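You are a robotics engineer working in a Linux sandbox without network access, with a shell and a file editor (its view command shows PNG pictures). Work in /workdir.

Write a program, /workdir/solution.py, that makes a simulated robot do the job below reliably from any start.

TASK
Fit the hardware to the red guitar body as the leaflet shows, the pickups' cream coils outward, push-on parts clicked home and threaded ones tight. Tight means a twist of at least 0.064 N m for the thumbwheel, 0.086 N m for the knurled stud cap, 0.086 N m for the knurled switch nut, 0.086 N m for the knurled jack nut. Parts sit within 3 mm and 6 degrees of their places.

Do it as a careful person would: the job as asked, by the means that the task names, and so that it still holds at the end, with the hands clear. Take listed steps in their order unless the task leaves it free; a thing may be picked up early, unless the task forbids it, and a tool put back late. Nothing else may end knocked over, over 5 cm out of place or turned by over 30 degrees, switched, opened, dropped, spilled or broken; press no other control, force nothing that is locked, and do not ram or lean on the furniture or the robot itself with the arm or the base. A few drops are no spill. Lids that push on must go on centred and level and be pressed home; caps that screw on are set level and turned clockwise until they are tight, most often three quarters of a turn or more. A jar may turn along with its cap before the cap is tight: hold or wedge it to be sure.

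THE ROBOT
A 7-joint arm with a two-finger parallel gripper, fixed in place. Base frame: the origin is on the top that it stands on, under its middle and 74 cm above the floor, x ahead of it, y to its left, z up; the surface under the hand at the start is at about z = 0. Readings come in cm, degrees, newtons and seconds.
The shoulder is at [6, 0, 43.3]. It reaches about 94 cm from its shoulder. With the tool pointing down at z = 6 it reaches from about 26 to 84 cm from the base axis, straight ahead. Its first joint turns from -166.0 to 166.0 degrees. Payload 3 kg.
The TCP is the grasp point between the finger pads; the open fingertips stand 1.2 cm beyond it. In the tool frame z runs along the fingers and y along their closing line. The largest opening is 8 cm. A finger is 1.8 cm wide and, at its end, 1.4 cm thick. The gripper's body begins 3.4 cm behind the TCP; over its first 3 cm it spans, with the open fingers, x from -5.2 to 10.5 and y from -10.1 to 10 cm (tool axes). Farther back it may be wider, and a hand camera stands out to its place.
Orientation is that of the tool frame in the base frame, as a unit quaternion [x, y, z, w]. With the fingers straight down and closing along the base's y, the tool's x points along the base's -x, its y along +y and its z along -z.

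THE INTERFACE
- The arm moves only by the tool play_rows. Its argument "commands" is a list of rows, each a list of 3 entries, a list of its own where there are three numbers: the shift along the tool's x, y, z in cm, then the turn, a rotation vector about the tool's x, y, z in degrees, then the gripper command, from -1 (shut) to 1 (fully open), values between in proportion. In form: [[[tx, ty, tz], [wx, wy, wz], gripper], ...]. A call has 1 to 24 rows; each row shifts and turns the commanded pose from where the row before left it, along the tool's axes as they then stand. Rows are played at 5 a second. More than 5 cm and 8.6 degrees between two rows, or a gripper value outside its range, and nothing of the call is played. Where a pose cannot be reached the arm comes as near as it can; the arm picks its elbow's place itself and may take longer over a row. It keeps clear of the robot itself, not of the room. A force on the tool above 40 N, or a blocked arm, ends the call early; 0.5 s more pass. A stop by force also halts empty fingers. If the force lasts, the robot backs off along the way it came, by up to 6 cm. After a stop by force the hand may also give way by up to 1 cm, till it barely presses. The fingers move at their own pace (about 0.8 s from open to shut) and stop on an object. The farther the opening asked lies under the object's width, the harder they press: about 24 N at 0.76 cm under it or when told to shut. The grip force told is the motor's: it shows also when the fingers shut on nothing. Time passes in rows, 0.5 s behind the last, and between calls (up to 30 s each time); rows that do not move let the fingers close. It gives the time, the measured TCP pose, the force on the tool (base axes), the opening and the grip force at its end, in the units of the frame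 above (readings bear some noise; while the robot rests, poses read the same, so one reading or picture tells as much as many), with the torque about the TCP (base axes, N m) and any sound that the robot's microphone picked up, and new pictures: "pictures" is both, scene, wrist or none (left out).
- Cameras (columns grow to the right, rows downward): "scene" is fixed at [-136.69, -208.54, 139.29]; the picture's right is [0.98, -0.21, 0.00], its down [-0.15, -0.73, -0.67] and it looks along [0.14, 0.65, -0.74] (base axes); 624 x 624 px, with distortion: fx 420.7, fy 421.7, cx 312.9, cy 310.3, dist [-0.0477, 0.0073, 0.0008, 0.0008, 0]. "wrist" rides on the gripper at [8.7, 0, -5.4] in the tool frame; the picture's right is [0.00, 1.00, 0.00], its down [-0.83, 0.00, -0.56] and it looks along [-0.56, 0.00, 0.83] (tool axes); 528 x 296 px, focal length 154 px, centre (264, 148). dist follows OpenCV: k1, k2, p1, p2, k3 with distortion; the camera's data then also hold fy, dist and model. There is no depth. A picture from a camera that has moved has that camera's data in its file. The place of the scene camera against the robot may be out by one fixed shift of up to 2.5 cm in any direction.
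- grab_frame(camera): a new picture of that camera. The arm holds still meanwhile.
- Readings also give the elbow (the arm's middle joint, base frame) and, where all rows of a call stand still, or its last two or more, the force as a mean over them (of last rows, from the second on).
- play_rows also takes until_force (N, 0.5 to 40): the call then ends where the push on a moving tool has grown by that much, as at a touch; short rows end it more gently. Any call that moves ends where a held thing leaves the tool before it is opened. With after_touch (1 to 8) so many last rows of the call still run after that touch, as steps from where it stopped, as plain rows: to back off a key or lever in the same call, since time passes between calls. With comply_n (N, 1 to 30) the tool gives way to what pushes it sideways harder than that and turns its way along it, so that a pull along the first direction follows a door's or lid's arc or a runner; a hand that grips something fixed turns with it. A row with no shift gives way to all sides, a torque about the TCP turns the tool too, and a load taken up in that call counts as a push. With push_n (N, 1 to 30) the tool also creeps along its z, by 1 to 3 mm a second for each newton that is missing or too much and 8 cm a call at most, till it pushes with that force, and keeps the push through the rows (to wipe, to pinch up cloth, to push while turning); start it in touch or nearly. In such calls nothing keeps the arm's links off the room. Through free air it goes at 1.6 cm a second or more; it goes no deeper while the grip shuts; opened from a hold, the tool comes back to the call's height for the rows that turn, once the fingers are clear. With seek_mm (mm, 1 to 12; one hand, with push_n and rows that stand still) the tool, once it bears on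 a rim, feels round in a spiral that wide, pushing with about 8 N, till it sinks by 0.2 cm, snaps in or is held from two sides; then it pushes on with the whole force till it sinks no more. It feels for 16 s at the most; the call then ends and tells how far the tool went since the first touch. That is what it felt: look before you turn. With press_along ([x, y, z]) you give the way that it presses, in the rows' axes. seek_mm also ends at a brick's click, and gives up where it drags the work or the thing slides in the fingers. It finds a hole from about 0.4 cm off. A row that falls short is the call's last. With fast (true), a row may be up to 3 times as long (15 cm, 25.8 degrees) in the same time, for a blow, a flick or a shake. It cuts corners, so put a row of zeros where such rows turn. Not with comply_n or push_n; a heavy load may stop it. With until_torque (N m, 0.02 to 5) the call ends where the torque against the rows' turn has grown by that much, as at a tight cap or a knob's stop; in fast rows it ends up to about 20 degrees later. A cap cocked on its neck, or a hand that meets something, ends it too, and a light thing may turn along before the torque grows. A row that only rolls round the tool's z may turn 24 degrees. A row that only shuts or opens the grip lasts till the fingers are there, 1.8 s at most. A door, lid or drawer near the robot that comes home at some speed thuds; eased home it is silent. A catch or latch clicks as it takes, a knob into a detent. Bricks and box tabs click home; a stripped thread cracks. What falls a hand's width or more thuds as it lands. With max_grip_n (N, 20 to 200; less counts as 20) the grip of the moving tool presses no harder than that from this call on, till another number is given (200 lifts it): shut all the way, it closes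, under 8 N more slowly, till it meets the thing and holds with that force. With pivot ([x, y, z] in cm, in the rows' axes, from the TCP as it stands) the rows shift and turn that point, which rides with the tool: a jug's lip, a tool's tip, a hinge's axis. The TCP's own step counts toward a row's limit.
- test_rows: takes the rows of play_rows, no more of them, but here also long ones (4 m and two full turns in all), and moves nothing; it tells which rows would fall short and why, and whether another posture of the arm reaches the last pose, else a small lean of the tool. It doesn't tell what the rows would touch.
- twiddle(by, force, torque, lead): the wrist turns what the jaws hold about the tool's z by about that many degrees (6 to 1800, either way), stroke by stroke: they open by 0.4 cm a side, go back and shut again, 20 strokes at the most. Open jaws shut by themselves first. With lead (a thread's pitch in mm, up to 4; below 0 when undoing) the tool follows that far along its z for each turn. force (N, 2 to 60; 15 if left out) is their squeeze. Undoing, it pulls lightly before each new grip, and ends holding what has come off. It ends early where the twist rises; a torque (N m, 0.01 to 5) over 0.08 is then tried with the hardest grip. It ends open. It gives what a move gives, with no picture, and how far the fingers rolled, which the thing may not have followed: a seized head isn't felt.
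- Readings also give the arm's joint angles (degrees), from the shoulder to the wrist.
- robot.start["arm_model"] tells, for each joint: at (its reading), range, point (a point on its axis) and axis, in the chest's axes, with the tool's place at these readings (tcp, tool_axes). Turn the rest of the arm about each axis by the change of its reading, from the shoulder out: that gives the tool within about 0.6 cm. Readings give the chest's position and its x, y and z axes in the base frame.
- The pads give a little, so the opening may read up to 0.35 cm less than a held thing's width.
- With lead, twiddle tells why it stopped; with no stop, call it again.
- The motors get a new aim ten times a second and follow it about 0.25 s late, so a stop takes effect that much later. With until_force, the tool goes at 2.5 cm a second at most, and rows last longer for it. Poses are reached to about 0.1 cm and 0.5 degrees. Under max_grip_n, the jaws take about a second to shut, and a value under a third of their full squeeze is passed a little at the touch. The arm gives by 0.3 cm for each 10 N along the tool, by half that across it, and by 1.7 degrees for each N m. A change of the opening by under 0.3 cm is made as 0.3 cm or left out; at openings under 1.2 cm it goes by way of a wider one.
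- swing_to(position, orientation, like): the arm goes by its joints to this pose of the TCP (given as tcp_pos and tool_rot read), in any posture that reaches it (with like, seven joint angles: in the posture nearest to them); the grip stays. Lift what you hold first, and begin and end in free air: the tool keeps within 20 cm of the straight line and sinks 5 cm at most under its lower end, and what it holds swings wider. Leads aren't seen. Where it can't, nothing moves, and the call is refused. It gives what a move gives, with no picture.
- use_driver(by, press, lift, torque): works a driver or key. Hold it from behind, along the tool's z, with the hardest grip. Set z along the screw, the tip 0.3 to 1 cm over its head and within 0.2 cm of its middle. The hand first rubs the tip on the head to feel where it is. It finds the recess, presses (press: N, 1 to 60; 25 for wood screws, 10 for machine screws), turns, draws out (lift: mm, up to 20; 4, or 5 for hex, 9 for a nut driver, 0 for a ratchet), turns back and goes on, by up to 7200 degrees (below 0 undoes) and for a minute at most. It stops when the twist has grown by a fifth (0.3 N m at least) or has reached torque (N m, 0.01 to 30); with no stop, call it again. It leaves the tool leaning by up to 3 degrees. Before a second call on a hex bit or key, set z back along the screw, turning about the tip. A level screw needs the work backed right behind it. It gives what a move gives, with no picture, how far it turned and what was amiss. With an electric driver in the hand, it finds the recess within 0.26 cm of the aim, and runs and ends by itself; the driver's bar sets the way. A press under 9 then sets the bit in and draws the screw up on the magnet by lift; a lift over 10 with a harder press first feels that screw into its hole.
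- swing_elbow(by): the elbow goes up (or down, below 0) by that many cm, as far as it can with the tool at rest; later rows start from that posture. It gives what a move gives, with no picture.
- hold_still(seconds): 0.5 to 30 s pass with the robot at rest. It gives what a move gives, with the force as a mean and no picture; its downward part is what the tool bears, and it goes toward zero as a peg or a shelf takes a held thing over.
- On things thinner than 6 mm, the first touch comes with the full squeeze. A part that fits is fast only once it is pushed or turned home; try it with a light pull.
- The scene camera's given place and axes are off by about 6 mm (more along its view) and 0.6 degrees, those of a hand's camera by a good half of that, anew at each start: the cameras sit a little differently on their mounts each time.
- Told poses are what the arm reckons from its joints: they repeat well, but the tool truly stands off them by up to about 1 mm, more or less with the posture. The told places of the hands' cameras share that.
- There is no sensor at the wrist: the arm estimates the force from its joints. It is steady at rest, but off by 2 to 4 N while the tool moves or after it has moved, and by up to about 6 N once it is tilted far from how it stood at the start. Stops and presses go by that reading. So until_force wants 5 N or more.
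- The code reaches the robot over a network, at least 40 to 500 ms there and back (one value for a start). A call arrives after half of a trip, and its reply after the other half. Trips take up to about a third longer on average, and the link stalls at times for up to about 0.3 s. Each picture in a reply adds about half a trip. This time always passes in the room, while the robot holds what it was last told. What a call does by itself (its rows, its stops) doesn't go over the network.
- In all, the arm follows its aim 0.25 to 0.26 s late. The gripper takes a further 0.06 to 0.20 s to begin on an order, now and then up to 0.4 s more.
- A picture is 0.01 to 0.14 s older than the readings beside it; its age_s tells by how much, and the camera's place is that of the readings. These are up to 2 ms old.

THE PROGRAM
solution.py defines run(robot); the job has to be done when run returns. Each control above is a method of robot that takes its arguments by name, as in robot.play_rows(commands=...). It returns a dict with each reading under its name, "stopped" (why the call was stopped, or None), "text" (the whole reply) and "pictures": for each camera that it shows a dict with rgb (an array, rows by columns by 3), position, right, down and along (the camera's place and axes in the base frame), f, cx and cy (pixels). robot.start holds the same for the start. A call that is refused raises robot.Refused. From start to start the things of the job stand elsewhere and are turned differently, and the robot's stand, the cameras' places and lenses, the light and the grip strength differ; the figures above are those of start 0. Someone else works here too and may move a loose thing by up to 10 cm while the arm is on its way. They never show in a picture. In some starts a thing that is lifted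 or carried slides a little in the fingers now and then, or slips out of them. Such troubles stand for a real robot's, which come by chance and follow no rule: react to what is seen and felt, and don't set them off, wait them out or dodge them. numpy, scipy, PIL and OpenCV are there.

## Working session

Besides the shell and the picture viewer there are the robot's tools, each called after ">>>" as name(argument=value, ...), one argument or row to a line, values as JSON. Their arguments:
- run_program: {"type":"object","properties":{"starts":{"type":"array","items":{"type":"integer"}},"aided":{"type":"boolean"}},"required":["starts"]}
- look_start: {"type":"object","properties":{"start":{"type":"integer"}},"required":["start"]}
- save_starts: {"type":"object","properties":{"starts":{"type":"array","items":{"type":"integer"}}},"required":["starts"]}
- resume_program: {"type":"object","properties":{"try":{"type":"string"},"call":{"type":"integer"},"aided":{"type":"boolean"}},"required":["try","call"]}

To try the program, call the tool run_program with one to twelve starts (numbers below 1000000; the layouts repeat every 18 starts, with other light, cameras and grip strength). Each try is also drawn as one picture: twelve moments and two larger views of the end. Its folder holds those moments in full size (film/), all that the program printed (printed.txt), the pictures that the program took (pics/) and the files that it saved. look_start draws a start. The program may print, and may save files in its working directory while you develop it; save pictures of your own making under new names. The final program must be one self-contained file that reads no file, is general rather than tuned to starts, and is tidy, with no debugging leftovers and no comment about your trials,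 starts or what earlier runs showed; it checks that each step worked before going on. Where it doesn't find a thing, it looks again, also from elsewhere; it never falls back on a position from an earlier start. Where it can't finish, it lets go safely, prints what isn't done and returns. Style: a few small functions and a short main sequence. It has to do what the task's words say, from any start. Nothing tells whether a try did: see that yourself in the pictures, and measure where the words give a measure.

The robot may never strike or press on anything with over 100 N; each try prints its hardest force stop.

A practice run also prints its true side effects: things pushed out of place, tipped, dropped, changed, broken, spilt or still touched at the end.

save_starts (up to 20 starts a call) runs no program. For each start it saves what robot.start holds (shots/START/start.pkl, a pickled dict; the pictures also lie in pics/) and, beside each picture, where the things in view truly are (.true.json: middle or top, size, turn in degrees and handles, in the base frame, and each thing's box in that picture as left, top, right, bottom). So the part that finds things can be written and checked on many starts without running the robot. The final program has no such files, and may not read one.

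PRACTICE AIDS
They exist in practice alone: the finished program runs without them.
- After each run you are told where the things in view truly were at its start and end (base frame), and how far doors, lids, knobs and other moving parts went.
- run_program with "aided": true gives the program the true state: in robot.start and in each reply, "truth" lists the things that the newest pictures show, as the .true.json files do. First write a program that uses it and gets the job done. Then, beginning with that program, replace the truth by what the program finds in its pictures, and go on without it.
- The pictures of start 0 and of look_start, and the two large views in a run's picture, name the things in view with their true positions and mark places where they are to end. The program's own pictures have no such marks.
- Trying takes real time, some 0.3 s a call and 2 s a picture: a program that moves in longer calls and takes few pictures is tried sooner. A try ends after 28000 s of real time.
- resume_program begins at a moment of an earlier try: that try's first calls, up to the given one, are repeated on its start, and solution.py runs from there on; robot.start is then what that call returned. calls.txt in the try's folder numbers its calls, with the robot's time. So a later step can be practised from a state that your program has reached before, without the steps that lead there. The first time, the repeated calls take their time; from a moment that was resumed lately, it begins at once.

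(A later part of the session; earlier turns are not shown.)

```bash
cd /workdir; cat dev/src/p3_vision.py dev/src/p4_scene.py
```

```text
# ---------------------------------------------------------------- seeing

class View:
    """A picture of the hand's camera. `mount` corrects the place and the axes that the camera is told to have."""

    def __init__(self, picture, tool, opening):
        self.rgb, self.tool = picture["rgb"].astype(np.float32), tool
        self.focal, self.centre = picture["f"], np.array([picture["cx"], picture["cy"]]) - 0.5
        self.told = at(*picture["position"])
        self.told[:3, :3] = Rotation.from_matrix(np.c_[picture["right"], picture["down"], picture["along"]]).as_matrix()
        self.mount, self.colours = np.zeros(6), None
        self.free = np.zeros(self.rgb.shape[:2], np.float32)
        self.free[2:int(0.89 * len(self.free)), 2:-2] = 1
        for side, (near, far) in product((-1, 1), (((1.15, 1.6), (-.9, 1.9)), ((-.9, 1.9), (-3.4, 4.2)))):
            self.hide(apply(tool, [(x, side * (opening / 2 + y), z) for x in (-1.15, 1.15) for z, thick in (near, far)
                                   for y in (max(-.12, thick - 2.5), thick)]))

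    @property
    def camera(self):
        return self.told @ motion(self.mount)

    def pixels(self, points, camera=None):
        local = apply(inv(self.camera if camera is None else camera), points)
        return local[..., :2] / np.maximum(local[..., 2:], 0.05) * self.focal + self.centre

    def hide(self, points):
        """Leave out the part of the picture that the hull of these points covers."""
        points = points[apply(inv(self.camera), points)[:, 2] > 0.5]
        if len(points) > 2:
            cv2.fillConvexPoly(self.free, cv2.convexHull(self.pixels(points).round().astype(np.int32)), 0)

    def classify(self, grey):
        """Tell for each pixel how likely each colour is, given the table's colour."""
        tint = tints(self.rgb, grey)
        bare = (np.abs(tint) < (.45, .08, .1)).all(-1) & (self.free > 0)
        if bare.mean() > 0.1:
            tint[..., 0] -= np.median(tint[bare, 0])
        tint[..., 1:] = cv2.GaussianBlur(tint[..., 1:], (0, 0), 0.6)
        fits = np.stack([1 / (1 + (((tint - mean) / (.22, .08, .12)) ** 2).sum(-1) / 6) ** 4 for mean in TINTS])
        fits /= fits.sum(0)
        self.colours = np.float32([*fits, 1 - fits[TABLE] - fits[BLACK], fits[BRASS] + fits[CREAM] + fits[CHROME]])


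def tints(rgb, grey):
    return ((np.log(rgb + 8) - np.log(grey + 8)) @ np.array([(1 / 3, 1, 0), (1 / 3, -1, 1), (1 / 3, 0, -1)])).astype(np.float32)


def table_colour(views):
    pixels = np.vstack([cv2.blur(view.rgb, (5, 5))[view.free > 0][::7] for view in views])
    level = pixels.mean(1)
    return np.median(pixels[(np.ptp(pixels, axis=1) < 0.25 * level) & (level > 30) & (level < 125)], axis=0)


def sample(image, pixels):
    shape = pixels.shape[:-1]
    pixels = pixels.reshape(-1, shape[-1], 2).astype(np.float32)
    return cv2.remap(image, pixels, None, cv2.INTER_LINEAR).reshape(shape + image.shape[2:])


def blend(views, points, colours):
    """How likely the colours are at these points, and how well the points are seen; near, steep views count most."""
    total, weights = np.zeros((len(colours),) + points.shape[:-1]), np.zeros(points.shape[:-1])
    for view in views:
        pixels, rays = view.pixels(points), view.camera[:3, 3] - points
        weight = sample(view.free, pixels) * (30 * rays[..., 2] / (rays ** 2).sum(-1)) ** 4
        total += [weight * sample(view.colours[colour], pixels) for colour in colours]
        weights += weight
    return total / (weights + 1e-4), weights


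@lru_cache(None)
def pattern(kind, step):
    """For each colour on a thing's top, points with weights: positive on that colour, negative around it."""
    rim = np.vstack([block.rim() for block in kind.blocks])
    reach = np.ceil((np.abs(rim).max(0) + 5 * step + .6) / step)
    xy = lattice(*(np.arange(-n, n + 1) * step for n in reach))
    paint, level = np.full(xy.shape[:2], -1), np.full(xy.shape[:2], kind.blocks[0].top)
    for block in kind.blocks:
        inside = block.outside(xy) < 0
        paint[inside], level[inside] = -1 if block.colour is None else block.colour, block.top
    layers = {}
    for colour in set(paint.flat) - {-1}:
        own = paint == colour
        around = ~own & (cv2.distanceTransform(np.uint8(~own), cv2.DIST_L2, 5) * step < .45 + 2 * step)
        layers[colour] = raised(xy, level)[own | around], (own / own.sum() - around / around.sum())[own | around]
    return layers


def grain(kind):
    """Spacing at which a thing is searched for."""
    return 0.5 if np.abs(kind.blocks[0].rim()).max() > 8.2 else 0.2


def search(views, kind, xy, floor, allowed):
    """The best matches of a thing on a lattice of places with these floor heights, as (score, pose), best first."""
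    step, layers = grain(kind), pattern(kind, grain(kind) / 2)
    top = np.mean([np.average(points[:, 2], weights=weights > 0) for points, weights in layers.values()])
    maps, seen = blend(views, raised(xy, floor + top), list(layers))
    seen = np.float32(seen > .01)
    maps = [np.where(seen, image, cv2.blur(image * seen, (25, 25)) / (cv2.blur(seen, (25, 25)) + 1e-3)) for image in maps]
    reach = int(max(norm(points[:, :2], axis=1).max() for points, _ in layers.values()) / step) + 2
    edges = (np.arange(-reach, reach + 2) - .5) * step
    best, yaws = np.zeros(floor.shape), np.zeros(floor.shape)
    for yaw in np.arange(0, kind.period, 15 if kind.period == 15 else np.clip(200 // reach, 3, 15)):
        score = 0
        for image, (points, weights) in zip(maps, layers.values()):
            kernel = np.histogram2d(*apply(at(yaw=yaw + .1), points)[:, :2].T + 1e-3, edges, weights=weights)[0]
            score = score + cv2.filter2D(np.float32(image), -1, kernel, borderType=cv2.BORDER_CONSTANT) / len(layers)
        yaws[score > best], best = yaw, np.maximum(best, score)
    best *= allowed * cv2.dilate(seen, np.ones((9, 9)))
    peaks = np.argwhere((best == cv2.dilate(best, np.ones((7, 7)))) & (best > 0.1))
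    return sorted(((best[i, j], at(*xy[i, j], floor[i, j], yaws[i, j])) for i, j in peaks), key=lambda hit: -hit[0])[:60]


def likeness(views, kind, pose):
    """How well the pictures show this thing at this pose: near 1 for a perfect match, near 0 for none."""
    scores = []
    for colour, (points, weights) in pattern(kind, grain(kind) / 2).items():
        (shown,), seen = blend(views, apply(pose, points), [colour])
        own, around = ((sign * weights > 0) & (seen > 1e-3) for sign in (1, -1))
        scores.append(shown[own].mean() - shown[around].mean() if own.sum() > 4 and around.sum() > 4 else 0)
    return np.mean(scores)


def outlines(kind, eye):
    """Edges of a thing seen from `eye`, all in its own frame: points, tangents, the colour inside and weights."""
    if kind.hull is not None:
        ahead = unit(kind.hull.mean(0) - eye)
        across = unit(np.cross(ahead, (.6, .8, 0)))
        flat = unit(kind.hull - eye) @ np.c_[across, np.cross(across, ahead)]
        order = cv2.convexHull(np.float32(flat * 100), returnPoints=False).ravel()
        loop = evenly(kind.hull[np.r_[order, order[0]]], 40)
        yield loop, unit(np.roll(loop, -1, 0) - np.roll(loop, 1, 0)), kind.blocks[0].colour, np.ones(len(loop))
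        return
    for block in kind.blocks:
        rim = raised(block.rim(), block.top)[::-1 if block.colour is None else 1]
        tangents = unit(np.roll(rim, -1, 0) - np.roll(rim, 1, 0))
        facing = (np.cross(tangents, (0, 0, 1)) * unit(eye - rim)).sum(1)
        weights = np.where(facing * (block.top - block.bottom) > .05, .25, 1.0)
        for other in kind.blocks:
            if other is not block and other.colour is not None and other.top > block.top:
                for z in (other.bottom, other.top):
                    sight = rim + (eye - rim) * (max(z, block.top) - block.top) / (eye[2] - block.top)
                    weights[other.outside(sight[:, :2]) < .06] = 0
            elif other is not block and other.colour is None and block.colour is not None:
                weights[other.outside(rim[:, :2]) < .3] = 0
        yield rim, tangents, kind.blocks[0].colour if block.colour is None else block.colour, weights


def edges_in(view, kind, pose, reach):
    """Look `reach` pixels to either side of each edge of the model for the edge in the picture."""
    found, steps = [], np.arange(-reach - 2, reach + 2.01, .25)
    for points, tangents, colour, weights in outlines(kind, apply(inv(pose), view.camera[:3, 3])):
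        pixels = view.pixels(apply(pose, points))
        along = unit(view.pixels(apply(pose, points + .01 * tangents)) - pixels + 1e-9)
        normals = along[:, ::-1] * (-1, 1)
        lines = pixels[:, None] + normals[:, None] * steps[:, None]
        profile = sum(sample(view.rgb, lines + k * along[:, None]) for k in (-.7, 0, .7)) / 3
        slope = norm(gaussian_filter1d(profile, 2.4, axis=1, order=1), axis=-1) * 4
        own = sample(view.colours[colour], lines)
        peak = (slope >= np.roll(slope, 1, 1)) & (slope >= np.roll(slope, -1, 1))
        merit = peak * np.sqrt(slope) * (np.maximum(np.roll(own, 5, 1) - np.roll(own, -5, 1), 0) + .05)
        best = 8 + np.argmax((merit * np.exp(-(steps / reach) ** 2))[:, 8:-8], axis=1)
        rows = np.arange(len(points))
        before, here, after = (slope[rows, best + k] for k in (-1, 0, 1))
        offsets = steps[best] + .25 * np.clip((before - after) / (2 * (before - 2 * here + after) - 1e-6), -1, 1)
        seen = (weights > 0) & (sample(view.free, lines)[:, 4:-4].min(1) > .99)
        weights = weights * peak[rows, best] * np.clip(here / 8, 0, 1)
        found.append(np.c_[points, pixels + normals * offsets[:, None], normals, weights][seen])
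    return np.vstack(found)


Fit = namedtuple("Fit", "pose mount support spread")
FLAT, HELD = (1, 1, 0, 0, 0, 15), (.5, .1, .2, 3, 10, 3)


def fit(views, kind, pose, freedom=FLAT, reach=6.0, mount_freedom=(0,) * 6):
    """Move a thing's model, within the given freedom, until its edges lie on those in the pictures."""
    freedom = np.r_[freedom, mount_freedom].astype(float)
    freedom[5] *= kind.period > 15
    free, state, mount = np.flatnonzero(freedom), np.zeros(12), views[0].mount

    def misfit(state, edges):
        return np.concatenate([
            ((view.pixels(apply(pose @ motion(state), seen[:, :3]), view.told @ motion(mount + state[6:])) - seen[:, 3:5])
             * seen[:, 5:7]).sum(1) for view, seen in zip(views, edges)])

    for span in np.geomspace(reach, 1.5, 4):
        edges = [edges_in(view, kind, pose @ motion(state), span) for view in views]
        strength = np.concatenate([seen[:, 7] for seen in edges])
        for _ in range(4):
            errors = misfit(state, edges)
            slopes = np.stack([(misfit(state + 1e-3 * np.eye(12)[k], edges) - errors) / 1e-3 for k in free], 1)
            weights = strength / (1 + (errors / (span / 3)) ** 2) ** 2
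            stiffness = slopes.T @ (slopes * weights[:, None]) + np.diag(freedom[free] ** -2)
            state[free] -= np.linalg.solve(stiffness, slopes.T @ (weights * errors) + state[free] / freedom[free] ** 2)
        for view in views:
            view.mount = mount + state[6:]
    spread = np.zeros(12)
    spread[free] = np.sqrt(np.diag(inv(stiffness)))
    return Fit(pose @ motion(state), mount + state[6:], weights.sum() / (len(weights) + 5), spread)


def best_fit(views, kind, poses, **options):
    return max((fit(views, kind, pose, **options) for pose in poses), key=lambda result: result.support)


# ---------------------------------------------------------------- what lies where

def distance(things, points, steep=1.0):
    """Distance of each point from the nearest of the things; heights count `steep` times."""
    nearest = np.full(len(points), 9.0)
    for thing in things:
        local = apply(inv(thing.pose), points)
        for block in thing.kind.blocks:
            rise = np.maximum(block.bottom - local[:, 2], local[:, 2] - block.top) * steep
            close = rise < nearest
            if block.colour is not None and close.any():
                gap = np.maximum(block.outside(local[close, :2]), rise[close])
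                nearest[close] = np.minimum(nearest[close], gap)
    return nearest


def beside(thing, xy):
    """Distance of places from a thing's outline, seen from above."""
    local = apply(inv(thing.pose), raised(xy, 0))[..., :2]
    return np.min([block.outside(local) for block in thing.kind.blocks if block.colour is not None], axis=0)


def corners(thing):
    return apply(thing.pose, np.vstack([raised(block.rim()[::2], z) for block in thing.kind.blocks
                                        for z in (block.bottom, block.top) if block.colour is not None]))


class Scene:
    """The places of the table, the body, the leaflet, the boards and the parts."""

    def __init__(self):
        self.table = self.body = self.leaflet = None
        self.boards, self.loose, self.pegs, self.steps_done = [], [], [], []

    def fitted(self):
        return [Thing(kind, self.body.pose @ seat @ kind.upend) for kind, seat in self.steps_done]

    def obstacles(self, but=None):
        fixed = [Thing(STAND, at()), self.body, self.body and Thing(FITTINGS, self.body.pose), self.leaflet]
        return [thing for thing in fixed + self.boards + self.pegs + self.loose + self.fitted() if thing not in (None, but)]

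    def shade(self, view):
        """Leave out of a view what the stand and the leaflet hide."""
        for block in STAND.blocks:
            view.hide(corners(Thing(Kind("", [block]), at())))
        if self.leaflet:
            view.hide(corners(self.leaflet))

    def find_furniture(self, views):
        xy = lattice(np.arange(-45, 105, .5), np.arange(-100, 100, .5))
        level = np.zeros(xy.shape[:2])
        (bare,), _ = blend(views, raised(xy, 0), [TABLE])
        _, patches = cv2.connectedComponents(cv2.erode(np.uint8(bare > .7), np.ones((5, 5))))
        near = patches[(norm(xy, axis=-1) < 45) & (patches > 0)]
        middle, (long, wide), yaw = cv2.minAreaRect(np.float32(xy[np.isin(patches, np.flatnonzero(np.bincount(near) > 200))]))
        self.table = Thing(Kind("table", [Block(0, 0, long / 2 + 1, wide / 2 + 1, 0, -9, 0, TABLE)]), at(*middle, 0, yaw))
        inland = beside(self.table, xy) < -7
        hits = search(views, BODY, xy, level, inland)
        if not hits or hits[0][0] < .4:
            raise Trouble("the guitar body is not in sight")
        self.body = Thing(BODY, fit(views, BODY, hits[0][1], mount_freedom=MOUNT_PLAY).pose)
        inland &= beside(self.body, xy) > 7
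        for score, pose in search(views, LEAFLET_FOOT, xy, level, inland)[:1]:
            away = (pose[:2, 3] - self.body.pose[:2, 3]) @ pose[:2, 1] > 0
            feet = [pose @ at(yaw=0 if away else 180) @ at(x, -7) for x in (-4, -2, 0, 2, 4)]
            self.leaflet = Thing(LEAFLET, best_fit(views, LEAFLET, feet, reach=10).pose)
        for view in views:
            self.shade(view)
        self.boards = []
        for score, pose in search(views, BOARD, xy, level, inland):
            if score > .3 and all(beside(board, pose[:2, 3]) > 5 for board in self.boards):
                self.boards.append(Thing(BOARD, best_fit(views, BOARD, (pose, pose @ at(yaw=90))).pose))

    def floor(self, kind, xy):
        """Height at which a part of this kind would lie at these places."""
        level = np.zeros(xy.shape[:-1])
        for board in self.boards:
            level[beside(board, xy) < 0] = PEG_TOP if kind.pegged else BOARD_TOP
        level[beside(self.body, xy) < 0] = BODY_TOP
        return level

    def find_parts(self, views, wanted):
        """Find the wanted parts; where two matches overlap, the one that explains more of the pictures stands."""
        low, high = corners(self.table)[:, :2].min(0), corners(self.table)[:, :2].max(0)
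        xy = lattice(*(np.arange(max(a, -70), min(b, 90), .2) for a, b in zip(low, high)))
        allowed = (beside(self.table, xy) < -3) & (distance(
            self.fitted() + [Thing(FITTINGS, self.body.pose)], raised(xy, 5).reshape(-1, 3), 0) > .5).reshape(xy.shape[:2])
        floors = {pegged: self.floor(kind, xy) for pegged, kind in ((True, WHEEL), (False, CAP))}
        self.loose, missing, self.hits = [], list(wanted), []
        for kind in (kind for kind in PLAINEST_FIRST if kind in wanted):
            hits = search(views, kind, xy, floors[kind.pegged], allowed)
            for score, pose in sorted(hits, key=lambda hit: -hit[0] - .15 * (hit[1][2, 3] == PEG_TOP)):
                if all(beside(other, pose[:2, 3]) > .4 for other in self.loose):
                    self.hits.append((score, Thing(kind, pose)))
                    if kind in missing:
                        self.loose.append(Thing(kind, pose))
                        missing.remove(kind)
        return missing


MOUNT_PLAY = (.3, .3, .3, .4, .4, .4)
```

```bash
cd /workdir; cat dev/base1.py dev/base2.py dev/util.py dev/S.py dev/t.py dev/t2.py dev/show.sh
```

```text
import numpy as np, cv2, pickle, time
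from scipy.spatial.transform import Rotation as Rot
np.set_printoptions(precision=2, suppress=True, linewidth=200)

_log = open('dbg.txt', 'w')
def dbg(*a): print(*a, file=_log, flush=True)
SHOULDER = np.array([6.0, 0.0, 43.3])
LIMITS = np.array([[-164, 164], [-99, 99], [-164, 164], [6, 174], [-164, 164], [-33, 179], [-209, 119]], float)
UPPER, FORE, KNEE, WRIST, HAND = 31.6, 38.4, 8.25, 8.8, 20.7
CAM = np.array([8.7, 0, -5.4])

def rz(a):
    c, s = np.cos(np.radians(a)), np.sin(np.radians(a))
    return np.array([[c, -s, 0], [s, c, 0], [0, 0, 1]])
def ry(a):
    c, s = np.cos(np.radians(a)), np.sin(np.radians(a))
    return np.array([[c, 0, s], [0, 1, 0], [-s, 0, c]])
def rx(a):
    c, s = np.cos(np.radians(a)), np.sin(np.radians(a))
    return np.array([[1, 0, 0], [0, c, -s], [0, s, c]])
def wrap(a, period=360.0):
    return (a + period / 2) % period - period / 2
def down(yaw=0.0, pitch=0.0):
    return rz(yaw) @ ry(180 - pitch)

def forward(q):
    R3 = rz(q[0]) @ ry(q[1]) @ rz(q[2])
    elbow = SHOULDER + R3 @ [KNEE, 0, UPPER]
    R4 = R3 @ ry(q[3])
    wrist = elbow + R4 @ [-KNEE, 0, FORE]
    R6 = R4 @ rz(q[4]) @ ry(q[5])
    return wrist + R6 @ [-WRIST, 0, HAND], R6 @ rz(q[6]), elbow, wrist

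def inverse(p, R, q7):
    R6 = R @ rz(-q7)
    d = SHOULDER - (p - R6 @ [-WRIST, 0, HAND])
    L, a, b = np.linalg.norm(d), np.hypot(UPPER, KNEE), np.hypot(FORE, KNEE)
    c = (a * a + b * b - L * L) / (2 * a * b)
    if abs(c) >= 1: return []
    q4 = 180 - np.degrees(np.arccos(c)) + np.degrees(np.arctan2(KNEE, UPPER) + np.arctan2(KNEE, FORE))
    d4 = -ry(-q4) @ [KNEE, 0, UPPER] - [-KNEE, 0, FORE]
    d6 = R6.T @ d
    if abs(d6[1]) >= abs(d4[0]): return []
    out = []
    s5 = np.degrees(np.arcsin(-d6[1] / d4[0]))
    for q5 in (s5, wrap(180 - s5)):
        d5 = rz(-q5) @ d4
        q6 = wrap(np.degrees(np.arctan2(d5[0], d5[2]) - np.arctan2(d6[0], d6[2])) - 73) + 73
        R3 = R6 @ ry(-q6) @ rz(-q5) @ ry(-q4)
        q1 = np.degrees(np.arctan2(R3[1, 2], R3[0, 2])); q2 = np.degrees(np.arccos(np.clip(R3[2, 2], -1, 1)))
        q3 = np.degrees(np.arctan2(R3[2, 1], -R3[2, 0]))
        for sh in ((q1, q2, q3), (wrap(q1 + 180), -q2, wrap(q3 + 180))):
            q = np.array([*sh, q4, q5, q6, q7])
            if margin(q) > 0: out.append(q)
    return out
def margin(q):
    return min((q - LIMITS[:, 0]).min(), (LIMITS[:, 1] - q).min())
def postures(p, R, step=4):
    return [q for q7 in np.arange(-204, 116, step) for q in inverse(np.array(p, float), R, q7)]
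def cost(q):
    m = np.minimum(q - LIMITS[:, 0], LIMITS[:, 1] - q)
    _, _, e, w = forward(q)
    return (100 / (m + 1)).sum() + abs(q[2]) * 0.05 + abs(q[4]) * 0.02 + max(0, 20 - np.hypot(w[0] - 6, w[1])) * 2 + max(0, 55 - e[2]) * 0.3

class Arm:
    def __init__(s, robot):
        s.r = robot; s.last = robot.start; s.g = 1.0; s.n = 0; s.log = []
    @property
    def p(s): return np.array(s.last['tcp_pos'], float)
    @property
    def q(s): return np.array(s.last['joint angles'], float)
    @property
    def R(s): return Rot.from_quat(s.last['tool_rot']).as_matrix()
    def play(s, rows, **kw):
        s.last = s.r.play_rows(commands=rows, **kw); return s.last
    def move(s, p, R=None, step=4.5, **kw):
        p = np.array(p, float); p0, R0 = s.p, s.R
        if R is None: R = R0
        w = Rot.from_matrix(R0.T @ R).as_rotvec()
        n = int(max(1, np.ceil(np.linalg.norm(p - p0) / step), np.ceil(np.degrees(np.linalg.norm(w)) / 8)))
        rows = []
        for i in range(n):
            Ri = R0 @ Rot.from_rotvec(w * i / n).as_matrix()
            rows.append([(Ri.T @ (p - p0) / n).tolist(), np.degrees(w / n).tolist(), s.g])
        for i in range(0, n, 24):
            s.play(rows[i:i + 24], **kw)
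            if s.last['stopped']: dbg('stopped', s.last['stopped']); break
        return s.last
    def swing(s, p, R, near=0.02):
        qs = postures(p, R)
        if not qs: dbg('no posture', p); return False
        q = min(qs, key=lambda q: cost(q) + near * np.abs(q - s.q).sum())
        t0 = s.last['clock']
        try:
            s.last = s.r.swing_to(position=list(map(float, p)), orientation=Rot.from_matrix(R).as_quat().tolist(), like=q.tolist())
        except s.r.Refused as e:
            dbg('refused', np.array(p), q, e); return False
        dbg('swing', np.array(p), q, '->', s.q, s.p, round(s.last['clock'] - t0, 1), s.last['stopped'])
        return True
    def shot(s, tag=''):
        r = s.r.grab_frame(camera='wrist')
        pic = r['pictures']['wrist']
        s.log.append(dict(pic=pic, tag=tag, tcp=s.p, R=s.R, q=s.q, truth=r.get('truth'), width=s.last['width']))
        return pic
    def save(s):
        pickle.dump(s.log, open('log.pkl', 'wb'))

import json
BODY = (39.18, -5.556, -133.05); TOP = 4.2
def B(x, y, z=0): return rz(BODY[2]) @ [x, y, 0] + [BODY[0], BODY[1], TOP + z]
def az(p): return np.degrees(np.arctan2(p[1], p[0] - 6))
SKIP = ('clock', 'tcp_pos', 'tool_rot', 'force', 'moment', 'width', 'grasp_force', 'joint', 'elbow', 'chest', 'truth', 'mean', 'stopped in')
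class Arm2(Arm):
    def __init__(s, robot):
        super().__init__(robot)
        if 'tcp_pos' not in s.last: s.last = robot.hold_still(seconds=.5)
        s.cp, s.cR = s.p, s.R
    def say(s, tag=''):
        l = s.last
        ex = [x for x in l['text'].split('\n') if not x.startswith(SKIP)]
        dbg(f"{tag:8s} t{l['clock']}", s.p, 'cmd', s.cp, 'F', l['force'], 'w', l['width'], 'gf', l['grasp_force'], (l['stopped'] or '')[:70], ' / '.join(ex)[:300])
    def sync(s): s.cp, s.cR = s.p, s.R
    def move(s, p, R=None, step=4.5, **kw):
        p = np.array(p, float); p0, R0 = s.cp, s.cR
        if R is None: R = R0
        w = Rot.from_matrix(R0.T @ R).as_rotvec()
        n = int(max(1, np.ceil(np.linalg.norm(p - p0) / step), np.ceil(np.degrees(np.linalg.norm(w)) / 8)))
        rows = [[((R0 @ Rot.from_rotvec(w * i / n).as_matrix()).T @ (p - p0) / n).tolist(), np.degrees(w / n).tolist(), s.g] for i in range(n)]
        s.cp, s.cR = p, R
        for i in range(0, n, 24):
            s.play(rows[i:i + 24], **kw)
            if s.last['stopped']:
                if 'measured one' in s.last['stopped']: s.sync()
                else: d = (p - p0) / max(1e-9, np.linalg.norm(p - p0)); s.cp = p0 + d * ((s.p - p0) @ d)
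                break
        return s.last['stopped']
    def by(s, dz, **kw): return s.move(s.cp + [0, 0, dz], **kw)
    def hop(s, p, R, z=14):
        if s.p[2] < z - 1 and np.hypot(s.p[0]-6,s.p[1])>24: s.move([*s.cp[:2], z])
        elif s.p[2] < 9: s.move([*s.cp[:2], 10])
        assert s.swing([p[0], p[1], max(z, p[2])], R)
        s.cp, s.cR = np.array([p[0], p[1], max(z, p[2])]), R
        s.move(p, R); s.say('hop')
    def grip(s, w, **kw):
        s.g = float(np.clip(w / 4 - 1, -1, 1)); s.play([[[0, 0, 0], [0, 0, 0], s.g]] * 2, **kw); s.say(f'grip{w}')
    def touch(s, dz, f=6):
        r = s.by(dz, step=.15, until_force=f); s.say('touch'); return r
    def push(s, n, rows=5, **kw):
        s.play([[[0, 0, 0], [0, 0, 0], s.g]] * rows, push_n=n, **kw); s.say(f'push{n}'); s.sync()
    def tw(s, **k):
        s.last = s.r.twiddle(**k); s.sync(); s.g = s.last['width'] / 4 - 1; s.say('twiddle')
    def look(s, name):
        s.shot(name); T = [t for t in s.log[-1]['truth'] if t['name'] == name]
        if not T: dbg('   not in view', name); return
        t = min(T, key=lambda t: np.linalg.norm(np.array(t['centre']) - s.p))
        dbg('   ', name, t['centre'], t['yaw'], t['tilt'], t['foot_top_z'], 'body', rz(-BODY[2]) @ (t['centre'] - B(0, 0)), round(wrap(t['yaw'] - BODY[2])))
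        return t
    def pick(s, name, p, yaw, w, R=None):
        R = down(yaw) if R is None else R
        s.g = w / 4 - 1; s.hop(np.array(p) + [0, 0, 3], R); s.move(p, step=1, until_force=10); s.say('at'); s.grip(0); s.by(3); s.say('lifted'); s.look(name)
    def put(s, name, p, yaw, depth):
        s.hop(np.array(p), down(yaw)); s.look(name); s.touch(-depth); s.look(name)
import re
def probe(a, R, p0, d, n=22):
    w = Rot.from_matrix(a.cR.T @ R).as_rotvec()
    rows = [[(a.cR.T @ (np.array(p0) - a.cp)).tolist(), np.degrees(w).tolist(), a.g]] + [[(R.T @ d).tolist(), [0, 0, 0], a.g]] * n
    return a.r.test_rows(commands=rows)
def limit(a, R, p0, d, n=22):
    t = probe(a, R, p0, np.array(d), n)['text']
    m = re.search(r'\(row (\d+): ([^;]*); short by ([\d.]+) cm and ([\d.]+)', t)
    if not m: return None, t[:20]
    k = int(m[1]); d = np.array(d)
    return np.array(p0) + d * (k - 1) - d / np.linalg.norm(d) * float(m[3]), ('' if 'body' in m[2] and k > 1 and float(m[4]) < .3 else f'!{k} {m[2][:25]} {m[4]}')
import os; os.environ["OPENBLAS_NUM_THREADS"]="1"
import pickle,numpy as np,cv2,glob,json
from scipy.spatial.transform import Rotation as Rot
from scipy.optimize import least_squares
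np.set_printoptions(precision=2, suppress=True, linewidth=200)
def survey(s): return pickle.load(open(glob.glob(f'/workdir/runs/00[67]_start{s}/log.pkl')[0],'rb'))
def load(run): return pickle.load(open(glob.glob(f'/workdir/runs/{run}*/log.pkl')[0],'rb'))
class Cam:
    def __init__(s,pic,e=np.zeros(6)):
        A=np.c_[pic['right'],pic['down'],pic['along']]
        U,_,V=np.linalg.svd(A);A=U@V
        s.c=pic['position']+A@e[:3]; s.A=A@Rot.from_rotvec(np.radians(e[3:6])).as_matrix()
        s.f=pic['f']*(1+(e[6] if len(e)>6 else 0)); s.o=np.array([pic['cx'],pic['cy']])-.5; s.rgb=pic['rgb']
    def px(s,P):
        Q=(np.asarray(P)-s.c)@s.A
        return Q[...,:2]/Q[...,2:]*s.f+s.o
    def ray(s,uv):
        uv=np.asarray(uv,float)
        d=np.concatenate([(uv-s.o)/s.f,np.ones(uv.shape[:-1]+(1,))],-1)@s.A.T
        return d/np.linalg.norm(d,axis=-1,keepdims=True)
    def at(s,uv,z):
        d=s.ray(uv); return s.c+d*((z-s.c[2])/d[...,2:])
    def ortho(s,c,yaw,hx,hy,z,res):
        u,v=np.meshgrid(np.arange(-hx,hx,res),-np.arange(-hy,hy,res))
        cs,sn=np.cos(np.radians(yaw)),np.sin(np.radians(yaw))
        P=np.stack([c[0]+cs*u-sn*v,c[1]+sn*u+cs*v,0*u+z],-1)
        m=s.px(P).astype('f4'); m[(P-s.c)@s.A[:,2]<.1]=-10
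        return cv2.remap(s.rgb,m[...,0],m[...,1],cv2.INTER_CUBIC)
def tri(cams,uvs):
    M=np.zeros((3,3));b=np.zeros(3)
    for c,uv in zip(cams,uvs):
        d=c.ray(uv);Q=np.eye(3)-np.outer(d,d);M+=Q;b+=Q@c.c
    return np.linalg.solve(M,b)
def save(name,im): cv2.imwrite('/workdir/pics/'+name+'.png',np.ascontiguousarray(im[:,:,::-1]))
def grid(ims,n):
    ims=list(ims)
    while len(ims)%n: ims.append(np.zeros_like(ims[0]))
    return np.vstack([np.hstack(ims[i:i+n]) for i in range(0,len(ims),n)])
def siftcal(L,nf=6):
    sift=cv2.SIFT_create(contrastThreshold=.02)
    F=[]
    for l in L:
        g=cv2.cvtColor(l['pic']['rgb'],cv2.COLOR_RGB2GRAY);m=np.full(g.shape,255,'u1');m[185:,70:460]=0;m[255:]=0
        k,d=sift.detectAndCompute(g,m);F.append((np.array([x.pt for x in k])-.25,d))
    M=[]
    for i in range(len(L)):
        for j in range(i):
            if F[i][1] is None or F[j][1] is None or len(F[j][1])<2: continue
            mm=[(a.queryIdx,a.trainIdx) for a,b in cv2.BFMatcher().knnMatch(F[i][1],F[j][1],2) if a.distance<.75*b.distance]
            if len(mm)>2 and np.linalg.norm(L[i]['pic']['position']-L[j]['pic']['position'])>3:
                mm=np.array(mm);M.append((i,j,F[i][0][mm[:,0]],F[j][0][mm[:,1]]))
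    def res(e):
        C=[Cam(l['pic'],e) for l in L];out=[]
        for i,j,a,b in M:
            r1,r2=C[i].ray(a),C[j].ray(b);t=C[j].c-C[i].c
            n1=np.cross(t,r1);n2=np.cross(t,r2)
            out.append((n1*r2).sum(1)/np.sqrt((n1**2).sum(1)+(n2**2).sum(1))*154)
        return np.concatenate(out)
    e=np.zeros(nf)
    for sc in (2,2,1,1,.5,.5,.3,.3,.3,.3):
        f=res(e);J=np.stack([(res(e+1e-4*d)-f)/1e-4 for d in np.eye(nf)],1);w=1/(1+(f/sc)**2)**2
        e=e-np.linalg.solve(J.T@(J*w[:,None])+.5*np.eye(nf),J.T@(w*f)+.5*e)
    g=abs(f)<1
    return e,g.sum(),f[g].std()
from util import *
import time
for f in sorted(glob.glob('/workdir/dev/src/p[0-9]*.py')): exec(compile(open(f).read(),f,'exec'))
TRUTH=json.load(open('/workdir/dev/truth.json'))
NAMES={'thumbwheel':WHEEL,'tailpiece':TAILPIECE,'knurled stud cap':CAP,'saddle bridge':BRIDGE,'pickup':PICKUP,'pickup ring':RING,'switch disc':DISC,'knurled switch nut':SWITCH_NUT,'switch tip':TIP,'jack plate':JACK_PLATE,'knurled jack nut':JACK_NUT,'control plate':CONTROL_PLATE,'tone knob':CREAM_KNOB,'volume knob':BLACK_KNOB,'guitar body':BODY,'parts board':BOARD,'leaflet':LEAFLET}
def tpose(t):
    k=NAMES[t['name']]
    if k is TIP: return at(*t['centre'][:2],round(t['centre'][2]-.5,1),t['yaw']+90)
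    if k is LEAFLET: return at(*t['centre'][:2],0,t['yaw'])@at(0,-9.65)
    return at(*t['centre'][:2],t['foot_top_z'][0],t['yaw'])
def mkview(l):
    T=np.eye(4);T[:3,:3]=l['R'];T[:3,3]=l['tcp'];return View(l['pic'],T,l.get('width',8))
def err(k,a,b):
    d=inv(b)@a;return np.r_[a[:2,3]-b[:2,3],0 if k.period==15 else wrap(heading(d[:2,0]),k.period)]
from S import *
import collections
good=collections.defaultdict(list);bad=collections.defaultdict(list)
for s in range(18):
    V=[mkview(l) for l in survey(s)[1:]];g=table_colour(V);sc=Scene();t0=time.time()
    for v in V: v.classify(g);sc.shade(v)
    tr={k:[tpose(t) for t in TRUTH[str(s)] if NAMES[t['name']] is k] for k in NAMES.values()}
    sc.find_furniture(V);t1=time.time()
    print(s,'table',sc.table.pose[:2,3],np.array(sc.table.kind.blocks[0][2:4]),round(heading(sc.table.pose[:2,0])),'leaf',[(inv(t)@sc.leaflet.pose)[:2,3].round(1).tolist()+[round(err(LEAFLET,sc.leaflet.pose,t)[2])] for t in tr[LEAFLET]],'boards',[min([err(BOARD,b.pose,t) for t in tr[BOARD]],key=norm).round(1).tolist() for b in sc.boards])
    m=sc.find_parts(V,[k for k,_ in STEPS]);t2=time.time()
    for k in dict.fromkeys(k for k,_ in STEPS):
        if not tr[k]: continue
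        H=[(a,t) for a,t in sc.hits if t.kind is k]
        for T in tr[k]: good[k.name].append(max([a for a,t in H if norm(t.pose[:2,3]-T[:2,3])<.8]+[0]))
        b=[(a,t) for a,t in H if min(norm(t.pose[:2,3]-T[:2,3]) for T in tr[k])>2.5]
        if b:
            near=min(TRUTH[str(s)],key=lambda t:norm(t['centre'][:2]-b[0][1].pose[:2,3]));bad[k.name].append((round(float(b[0][0]),2),near['name'][-6:] if norm(near['centre'][:2]-b[0][1].pose[:2,3])<5 else '?'))
    print('   ',round(t1-t0,1),round(t2-t1,1),[k.name for k in m],[(t.kind.name,t.pose[:2,3].round()) for t in sc.loose if tr[t.kind] and min(norm(t.pose[:2,3]-T[:2,3]) for T in tr[t.kind])>.8])
for k in good: print(k,np.percentile(good[k],[0,10,50,100]),sorted(bad[k])[::-1][:7])
from S import *
import S
L=load('008')[:22]+survey(14)[3:7]
V=[mkview(l) for l in L];g=table_colour([mkview(l) for l in survey(14)[1:]]);sc=Scene()
e=np.array([.078,-.12,.112,-.458,.048,-.018])
for v in V: v.classify(g);v.mount=e;sc.shade(v)
pose=at(39.18,-5.556,0,-133.05)
O=np.array(OUTLINE,float)
O=np.insert(O,[4,17-0,18-1,29],[[19,8.2],[-21.2,-3.6],[-21.2,-3.7],[16.2,-7.8]],axis=0) if 0 else O
def slab(O): return Slab(O,0,4.2,RED)
for it,span in enumerate((5,3,2,2,1.5)):
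    K=Kind('b',[slab(O)]+BODY.blocks[1:]);Q=[];W=[]
    for v in V:
        E=edges_in(v,Kind('b',K.blocks[:1]),pose,span)
        E=E[(E[:,7]>.5)&~((E[:,0]>12)&(abs(E[:,1])<3.1))]
        c=v.camera;d=np.c_[(E[:,3:5]-v.centre)/v.focal,np.ones(len(E))]@c[:3,:3].T
        P=c[:3,3]+d*((4.2-c[2,3])/d[:,2:]);r=norm(P-c[:3,3],axis=1)
        Q.append(apply(inv(pose),P)[:,:2]);W.append(15*(c[2,3]-4.2)/r**2)
    Q=np.vstack(Q);W=np.minimum(np.concatenate(W),1)
    def res(x):
        s=slab(x.reshape(-1,2));_,i=s.tree.query(Q)
        return np.r_[((Q-s.outline[i])*s.outward[i]).sum(1)*W,(x-O.ravel())*.03]
    r=least_squares(res,O.ravel(),loss='cauchy',f_scale=.02,max_nfev=8,diff_step=1e-4);O=r.x.reshape(-1,2)
    print(len(Q),np.percentile(abs(r.fun[:len(Q)]/W),[50,75,90]).round(3).tolist())
print([tuple(p) for p in O.round(2).tolist()])
im=np.full((900,1200,3),255,'u1');s=slab(O);_,i=s.tree.query(Q);d=((Q-s.outline[i])*s.outward[i]).sum(1)
for p in s.outline: cv2.circle(im,(int(600+p[0]*23),int(450-p[1]*23)),1,(0,0,0),-1)
for p,w in zip(s.outline[i]+s.outward[i]*d[:,None]*10,W): cv2.circle(im,(int(600+p[0]*23),int(450-p[1]*23)),1,(255,int(230*(1-w)),0),-1)
for p in O: cv2.circle(im,(int(600+p[0]*23),int(450-p[1]*23)),4,(0,0,255),1)
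save('a',im)
#!/bin/bash
# show.sh RUN : dbg + crops
cd /workdir; d=$(ls -d runs/$1* | head -1); grep -v '^swing\|^hop\|^lifted' $d/dbg.txt | sed 's/stopped in row/row/; s/the force on the tool changed by as much as was.*/F/; s/ cmd \[[^]]*\]//'; cd dev; python -c "
from util import *
L=load('$1')
save('a',grid([cv2.resize(l['pic']['rgb'][100:270,144:384],None,fx=1.6,fy=1.6,interpolation=cv2.INTER_CUBIC) for l in L[-16:]],4))"
```

```bash
cd /workdir; cat solution.py | tail -80; ls runs; ls runs/023_start14; cat runs/023_start14/dbg.txt | head -60; head -30 runs/023_start14/calls.txt
```

```text
SKIP = ('clock', 'tcp_pos', 'tool_rot', 'force', 'moment', 'width', 'grasp_force', 'joint', 'elbow', 'chest', 'truth', 'mean', 'stopped in')
class Arm2(Arm):
    def __init__(s, robot):
        super().__init__(robot)
        if 'tcp_pos' not in s.last: s.last = robot.hold_still(seconds=.5)
        s.cp, s.cR = s.p, s.R
    def say(s, tag=''):
        l = s.last
        ex = [x for x in l['text'].split('\n') if not x.startswith(SKIP)]
        dbg(f"{tag:8s} t{l['clock']}", s.p, 'cmd', s.cp, 'F', l['force'], 'w', l['width'], 'gf', l['grasp_force'], (l['stopped'] or '')[:70], ' / '.join(ex)[:300])
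    def sync(s): s.cp, s.cR = s.p, s.R
    def move(s, p, R=None, step=4.5, **kw):
        p = np.array(p, float); p0, R0 = s.cp, s.cR
        if R is None: R = R0
        w = Rot.from_matrix(R0.T @ R).as_rotvec()
        n = int(max(1, np.ceil(np.linalg.norm(p - p0) / step), np.ceil(np.degrees(np.linalg.norm(w)) / 8)))
        rows = [[((R0 @ Rot.from_rotvec(w * i / n).as_matrix()).T @ (p - p0) / n).tolist(), np.degrees(w / n).tolist(), s.g] for i in range(n)]
        s.cp, s.cR = p, R
        for i in range(0, n, 24):
            s.play(rows[i:i + 24], **kw)
            if s.last['stopped']:
                if 'measured one' in s.last['stopped']: s.sync()
                else: d = (p - p0) / max(1e-9, np.linalg.norm(p - p0)); s.cp = p0 + d * ((s.p - p0) @ d)
                break
        return s.last['stopped']
    def by(s, dz, **kw): return s.move(s.cp + [0, 0, dz], **kw)
    def hop(s, p, R, z=14):
        if s.p[2] < z - 1 and np.hypot(s.p[0]-6,s.p[1])>24: s.move([*s.cp[:2], z])
        elif s.p[2] < 9: s.move([*s.cp[:2], 10])
        assert s.swing([p[0], p[1], max(z, p[2])], R)
        s.cp, s.cR = np.array([p[0], p[1], max(z, p[2])]), R
        s.move(p, R); s.say('hop')
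    def grip(s, w, **kw):
        s.g = float(np.clip(w / 4 - 1, -1, 1)); s.play([[[0, 0, 0], [0, 0, 0], s.g]] * 2, **kw); s.say(f'grip{w}')
    def touch(s, dz, f=6):
        r = s.by(dz, step=.15, until_force=f); s.say('touch'); return r
    def push(s, n, rows=5, **kw):
        s.play([[[0, 0, 0], [0, 0, 0], s.g]] * rows, push_n=n, **kw); s.say(f'push{n}'); s.sync()
    def tw(s, **k):
        s.last = s.r.twiddle(**k); s.sync(); s.g = s.last['width'] / 4 - 1; s.say('twiddle')
    def look(s, name):
        s.shot(name); T = [t for t in s.log[-1]['truth'] if t['name'] == name]
        if not T: dbg('   not in view', name); return
        t = min(T, key=lambda t: np.linalg.norm(np.array(t['centre']) - s.p))
        dbg('   ', name, t['centre'], t['yaw'], t['tilt'], t['foot_top_z'], 'body', rz(-BODY[2]) @ (t['centre'] - B(0, 0)), round(wrap(t['yaw'] - BODY[2])))
        return t
    def pick(s, name, p, yaw, w, R=None):
        R = down(yaw) if R is None else R
        s.g = w / 4 - 1; s.hop(np.array(p) + [0, 0, 3], R); s.move(p, step=1, until_force=10); s.say('at'); s.grip(0); s.by(3); s.say('lifted'); s.look(name)
    def put(s, name, p, yaw, depth):
        s.hop(np.array(p), down(yaw)); s.look(name); s.touch(-depth); s.look(name)
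import re
def probe(a, R, p0, d, n=22):
    w = Rot.from_matrix(a.cR.T @ R).as_rotvec()
    rows = [[(a.cR.T @ (np.array(p0) - a.cp)).tolist(), np.degrees(w).tolist(), a.g]] + [[(R.T @ d).tolist(), [0, 0, 0], a.g]] * n
    return a.r.test_rows(commands=rows)
def limit(a, R, p0, d, n=22):
    t = probe(a, R, p0, np.array(d), n)['text']
    m = re.search(r'\(row (\d+): ([^;]*); short by ([\d.]+) cm and ([\d.]+)', t)
    if not m: return None, t[:20]
    k = int(m[1]); d = np.array(d)
    return np.array(p0) + d * (k - 1) - d / np.linalg.norm(d) * float(m[3]), ('' if 'body' in m[2] and k > 1 and float(m[4]) < .3 else f'!{k} {m[2][:25]} {m[4]}')
def run(robot):
    a = Arm2(robot); Y = BODY[2]; a.g = 0
    try:
        R = down(90)
        a.hop([30, 19, 14], R); a.grip(4)
        for z in (11.1, 10.9, 10.6, 10.3, 10, 9.7, 9.4, 9.1, 8.8, 8.5, 8.2, 7.9, 7.6, 7.3, 7.0, 6.7):
            p, t = limit(a, R, [27, 19, z], [-.5, 0, 0]); dbg('outer', round(z - 10, 2), None if p is None else round(p[0] - 14.65 - 2, 2), t)
        R = down(180)
        a.hop([30, 19, 14], R)
        for z in (11.1, 10.9, 10.6, 10.3, 10, 9.4, 8.8, 8.2, 7.6, 7.0):
            p, t = limit(a, R, [24, 19, z], [-.5, 0, 0]); dbg('side', round(z - 10, 2), None if p is None else round(p[0] - 14.65, 2), t)
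        # wall grip of the ring
        c = np.array([25.1, -37.0, 0]); u = rz(-47) @ [0, 1, 0]
        a.pick('pickup ring', c - u * 4.0 + [0, 0, 3.2], -47, 2.6)
        a.hop(B(0, 0, 10), down(Y)); a.look('pickup ring')
        a.hop(B(-1.53, -4.0, 4), down(Y)); a.look('pickup ring'); a.touch(-3.5); a.look('pickup ring'); a.grip(2); a.by(3); a.look('pickup ring')
    finally:
        a.save()
002_start1
003_start3
004_start3
005_start3
006_start0
006_start1
006_start2
006_start3
006_start4
006_start5
006_start6
006_start7
006_start8
007_start10
007_start11
007_start12
007_start13
007_start14
007_start15
007_start16
007_start17
007_start9
008_start14
009_start14
010_start14
011_start14
012_start14
013_start14
014_start14
015_start14
017_start14
018_start14
019_start14
020_start14
021_start14
022_start14
023_start14
calls.txt
dbg.txt
film
film.png
log.pkl
pics
printed.txt
solution.py
swing [30 19 14] [ -2.34  13.07  25.3  164.9  -59.77   6.42  -8.  ] -> [ -0.9  12.7  24.2 165.1 -59.4   6.2  -8.2] [29.93 19.   14.04] 2.2 None
hop      t3.5 [30.01 19.   14.  ] cmd [30. 19. 14.] F [-2.0, -0.7, -2.1] w 4.0 gf 0.1  
grip4    t4.5 [30.01 19.   14.  ] cmd [30. 19. 14.] F [-2.0, -0.7, -2.1] w 4.0 gf 0.1  
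outer 1.1 1.35 
outer 0.9 1.35 
outer 0.6 1.35 
outer 0.3 1.35 
outer 0 1.35 
outer -0.3 1.65 
outer -0.6 1.85 
outer -0.9 1.95 
outer -1.2 2.15 
outer -1.5 2.35 
outer -1.8 2.55 
outer -2.1 2.65 
outer -2.4 2.75 
outer -2.7 2.75 
outer -3.0 2.75 
outer -3.3 7.45 
swing [30 19 14] [ -6.65  13.75  29.02 164.46 -62.52   7.47 -96.  ] -> [ -7.8  14.   30.  164.3 -63.5   7.8 -95.5] [30.02 19.02 13.98] 5.1 None
hop      t10.5 [30.02 19.03 13.98] cmd [30. 19. 14.] F [-1.5, -0.3, -2.3] w 4.0 gf 0.1  
side 1.1 1.15 
side 0.9 1.15 
side 0.6 1.15 
side 0.3 1.15 
side 0 1.15 
side -0.6 1.15 
side -1.2 1.15 
side -1.8 1.15 
side -2.4 1.25 
side -3.0 1.25 
swing [ 22.17 -39.73  14.  ] [-68.83  18.86   0.74 149.11  -1.15  12.03 -20.  ] -> [-69.2  18.9   0.9 149.2  -1.7  11.9 -19.5] [ 22.11 -39.75  13.95] 4.0 None
hop      t15.5 [ 22.16 -39.76   6.14] cmd [ 22.17 -39.73   6.2 ] F [-0.9, -0.5, 0.0] w 2.6 gf 0.1  
at       t17.5 [ 22.17 -39.69   3.2 ] cmd [ 22.17 -39.73   3.2 ] F [-1.6, -0.6, -0.2] w 2.6 gf 0.1  
grip0    t18.8 [ 22.17 -39.69   3.21] cmd [ 22.17 -39.73   3.2 ] F [-1.5, -0.9, -0.4] w 0.78 gf 31.8  
lifted   t19.6 [ 22.18 -39.76   6.2 ] cmd [ 22.17 -39.73   6.2 ] F [-1.8, -0.8, -1.8] w 0.78 gf 31.9  
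    pickup ring [25.2, -37.1, 5.0] -47.0 0 [4.7, 5.4] body [32.59 11.32  0.8 ] 86
swing [39.18 -5.56 14.2 ] [ 35.65  15.48 -31.82 160.88  54.24   9.99  84.  ] -> [ 34.9  15.3 -31.5 161.   52.7  10.1  84.7] [39.22 -5.62 14.23] 3.7 None
hop      t25.5 [39.22 -5.57 14.23] cmd [39.18 -5.56 14.2 ] F [-1.5, -1.2, -3.0] w 0.78 gf 32.0  
    pickup ring [42.1, -8.3, 13.0] -133.0 0 [12.7, 13.4] body [0.01 4.01 8.8 ] 0
swing [37.3  -1.71 14.  ] [ 45.51  14.97 -32.78 163.19  62.97   9.04  84.  ] -> [ 44.4  14.6 -32.  163.5  61.2   8.9  85.4] [37.24 -1.7  14.01] 1.3 None
hop      t28.0 [37.29 -1.7   8.18] cmd [37.3  -1.71  8.2 ] F [0.1, 0.9, -1.4] w 0.78 gf 31.8  
    pickup ring [40.2, -4.4, 7.0] -133.0 0 [6.6, 7.4] body [-1.54 -0.04  2.8 ] 0
touch    t32.8 [37.34 -1.69  5.76] cmd [37.3  -1.71  5.76] F [-1.5, 1.0, -0.3] w 0.78 gf 31.4 stopped in row 20: the force on the tool changed by as much as was ask 
    pickup ring [40.2, -4.4, 4.7] -133.0 2 [4.2, 5.2] body [-1.54 -0.04  0.5 ] 0
grip2    t34.3 [37.34 -1.69  5.75] cmd [37.3  -1.71  5.76] F [-0.7, 0.8, -1.7] w 1.99 gf 0.2  
    pickup ring [40.2, -4.4, 4.7] -133.0 0 [4.3, 5.0] body [-1.54 -0.04  0.5 ] 0
1 2.2 s swing_to
2 3.5 s play_rows
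3 4.5 s play_rows
4 4.7 s test_rows
5 4.8 s test_rows
6 4.9 s test_rows
7 5.0 s test_rows
8 5.2 s test_rows
9 5.3 s test_rows
10 5.4 s test_rows
11 5.6 s test_rows
12 5.7 s test_rows
13 5.9 s test_rows
14 6.0 s test_rows
15 6.2 s test_rows
16 6.3 s test_rows
17 6.5 s test_rows
18 6.6 s test_rows
19 6.7 s test_rows
20 9.6 s swing_to
21 10.5 s play_rows
22 10.6 s test_rows
23 10.8 s test_rows
24 10.9 s test_rows
25 11.0 s test_rows
26 11.2 s test_rows
27 11.3 s test_rows
28 11.4 s test_rows
29 11.6 s test_rows
30 11.7 s test_rows
```

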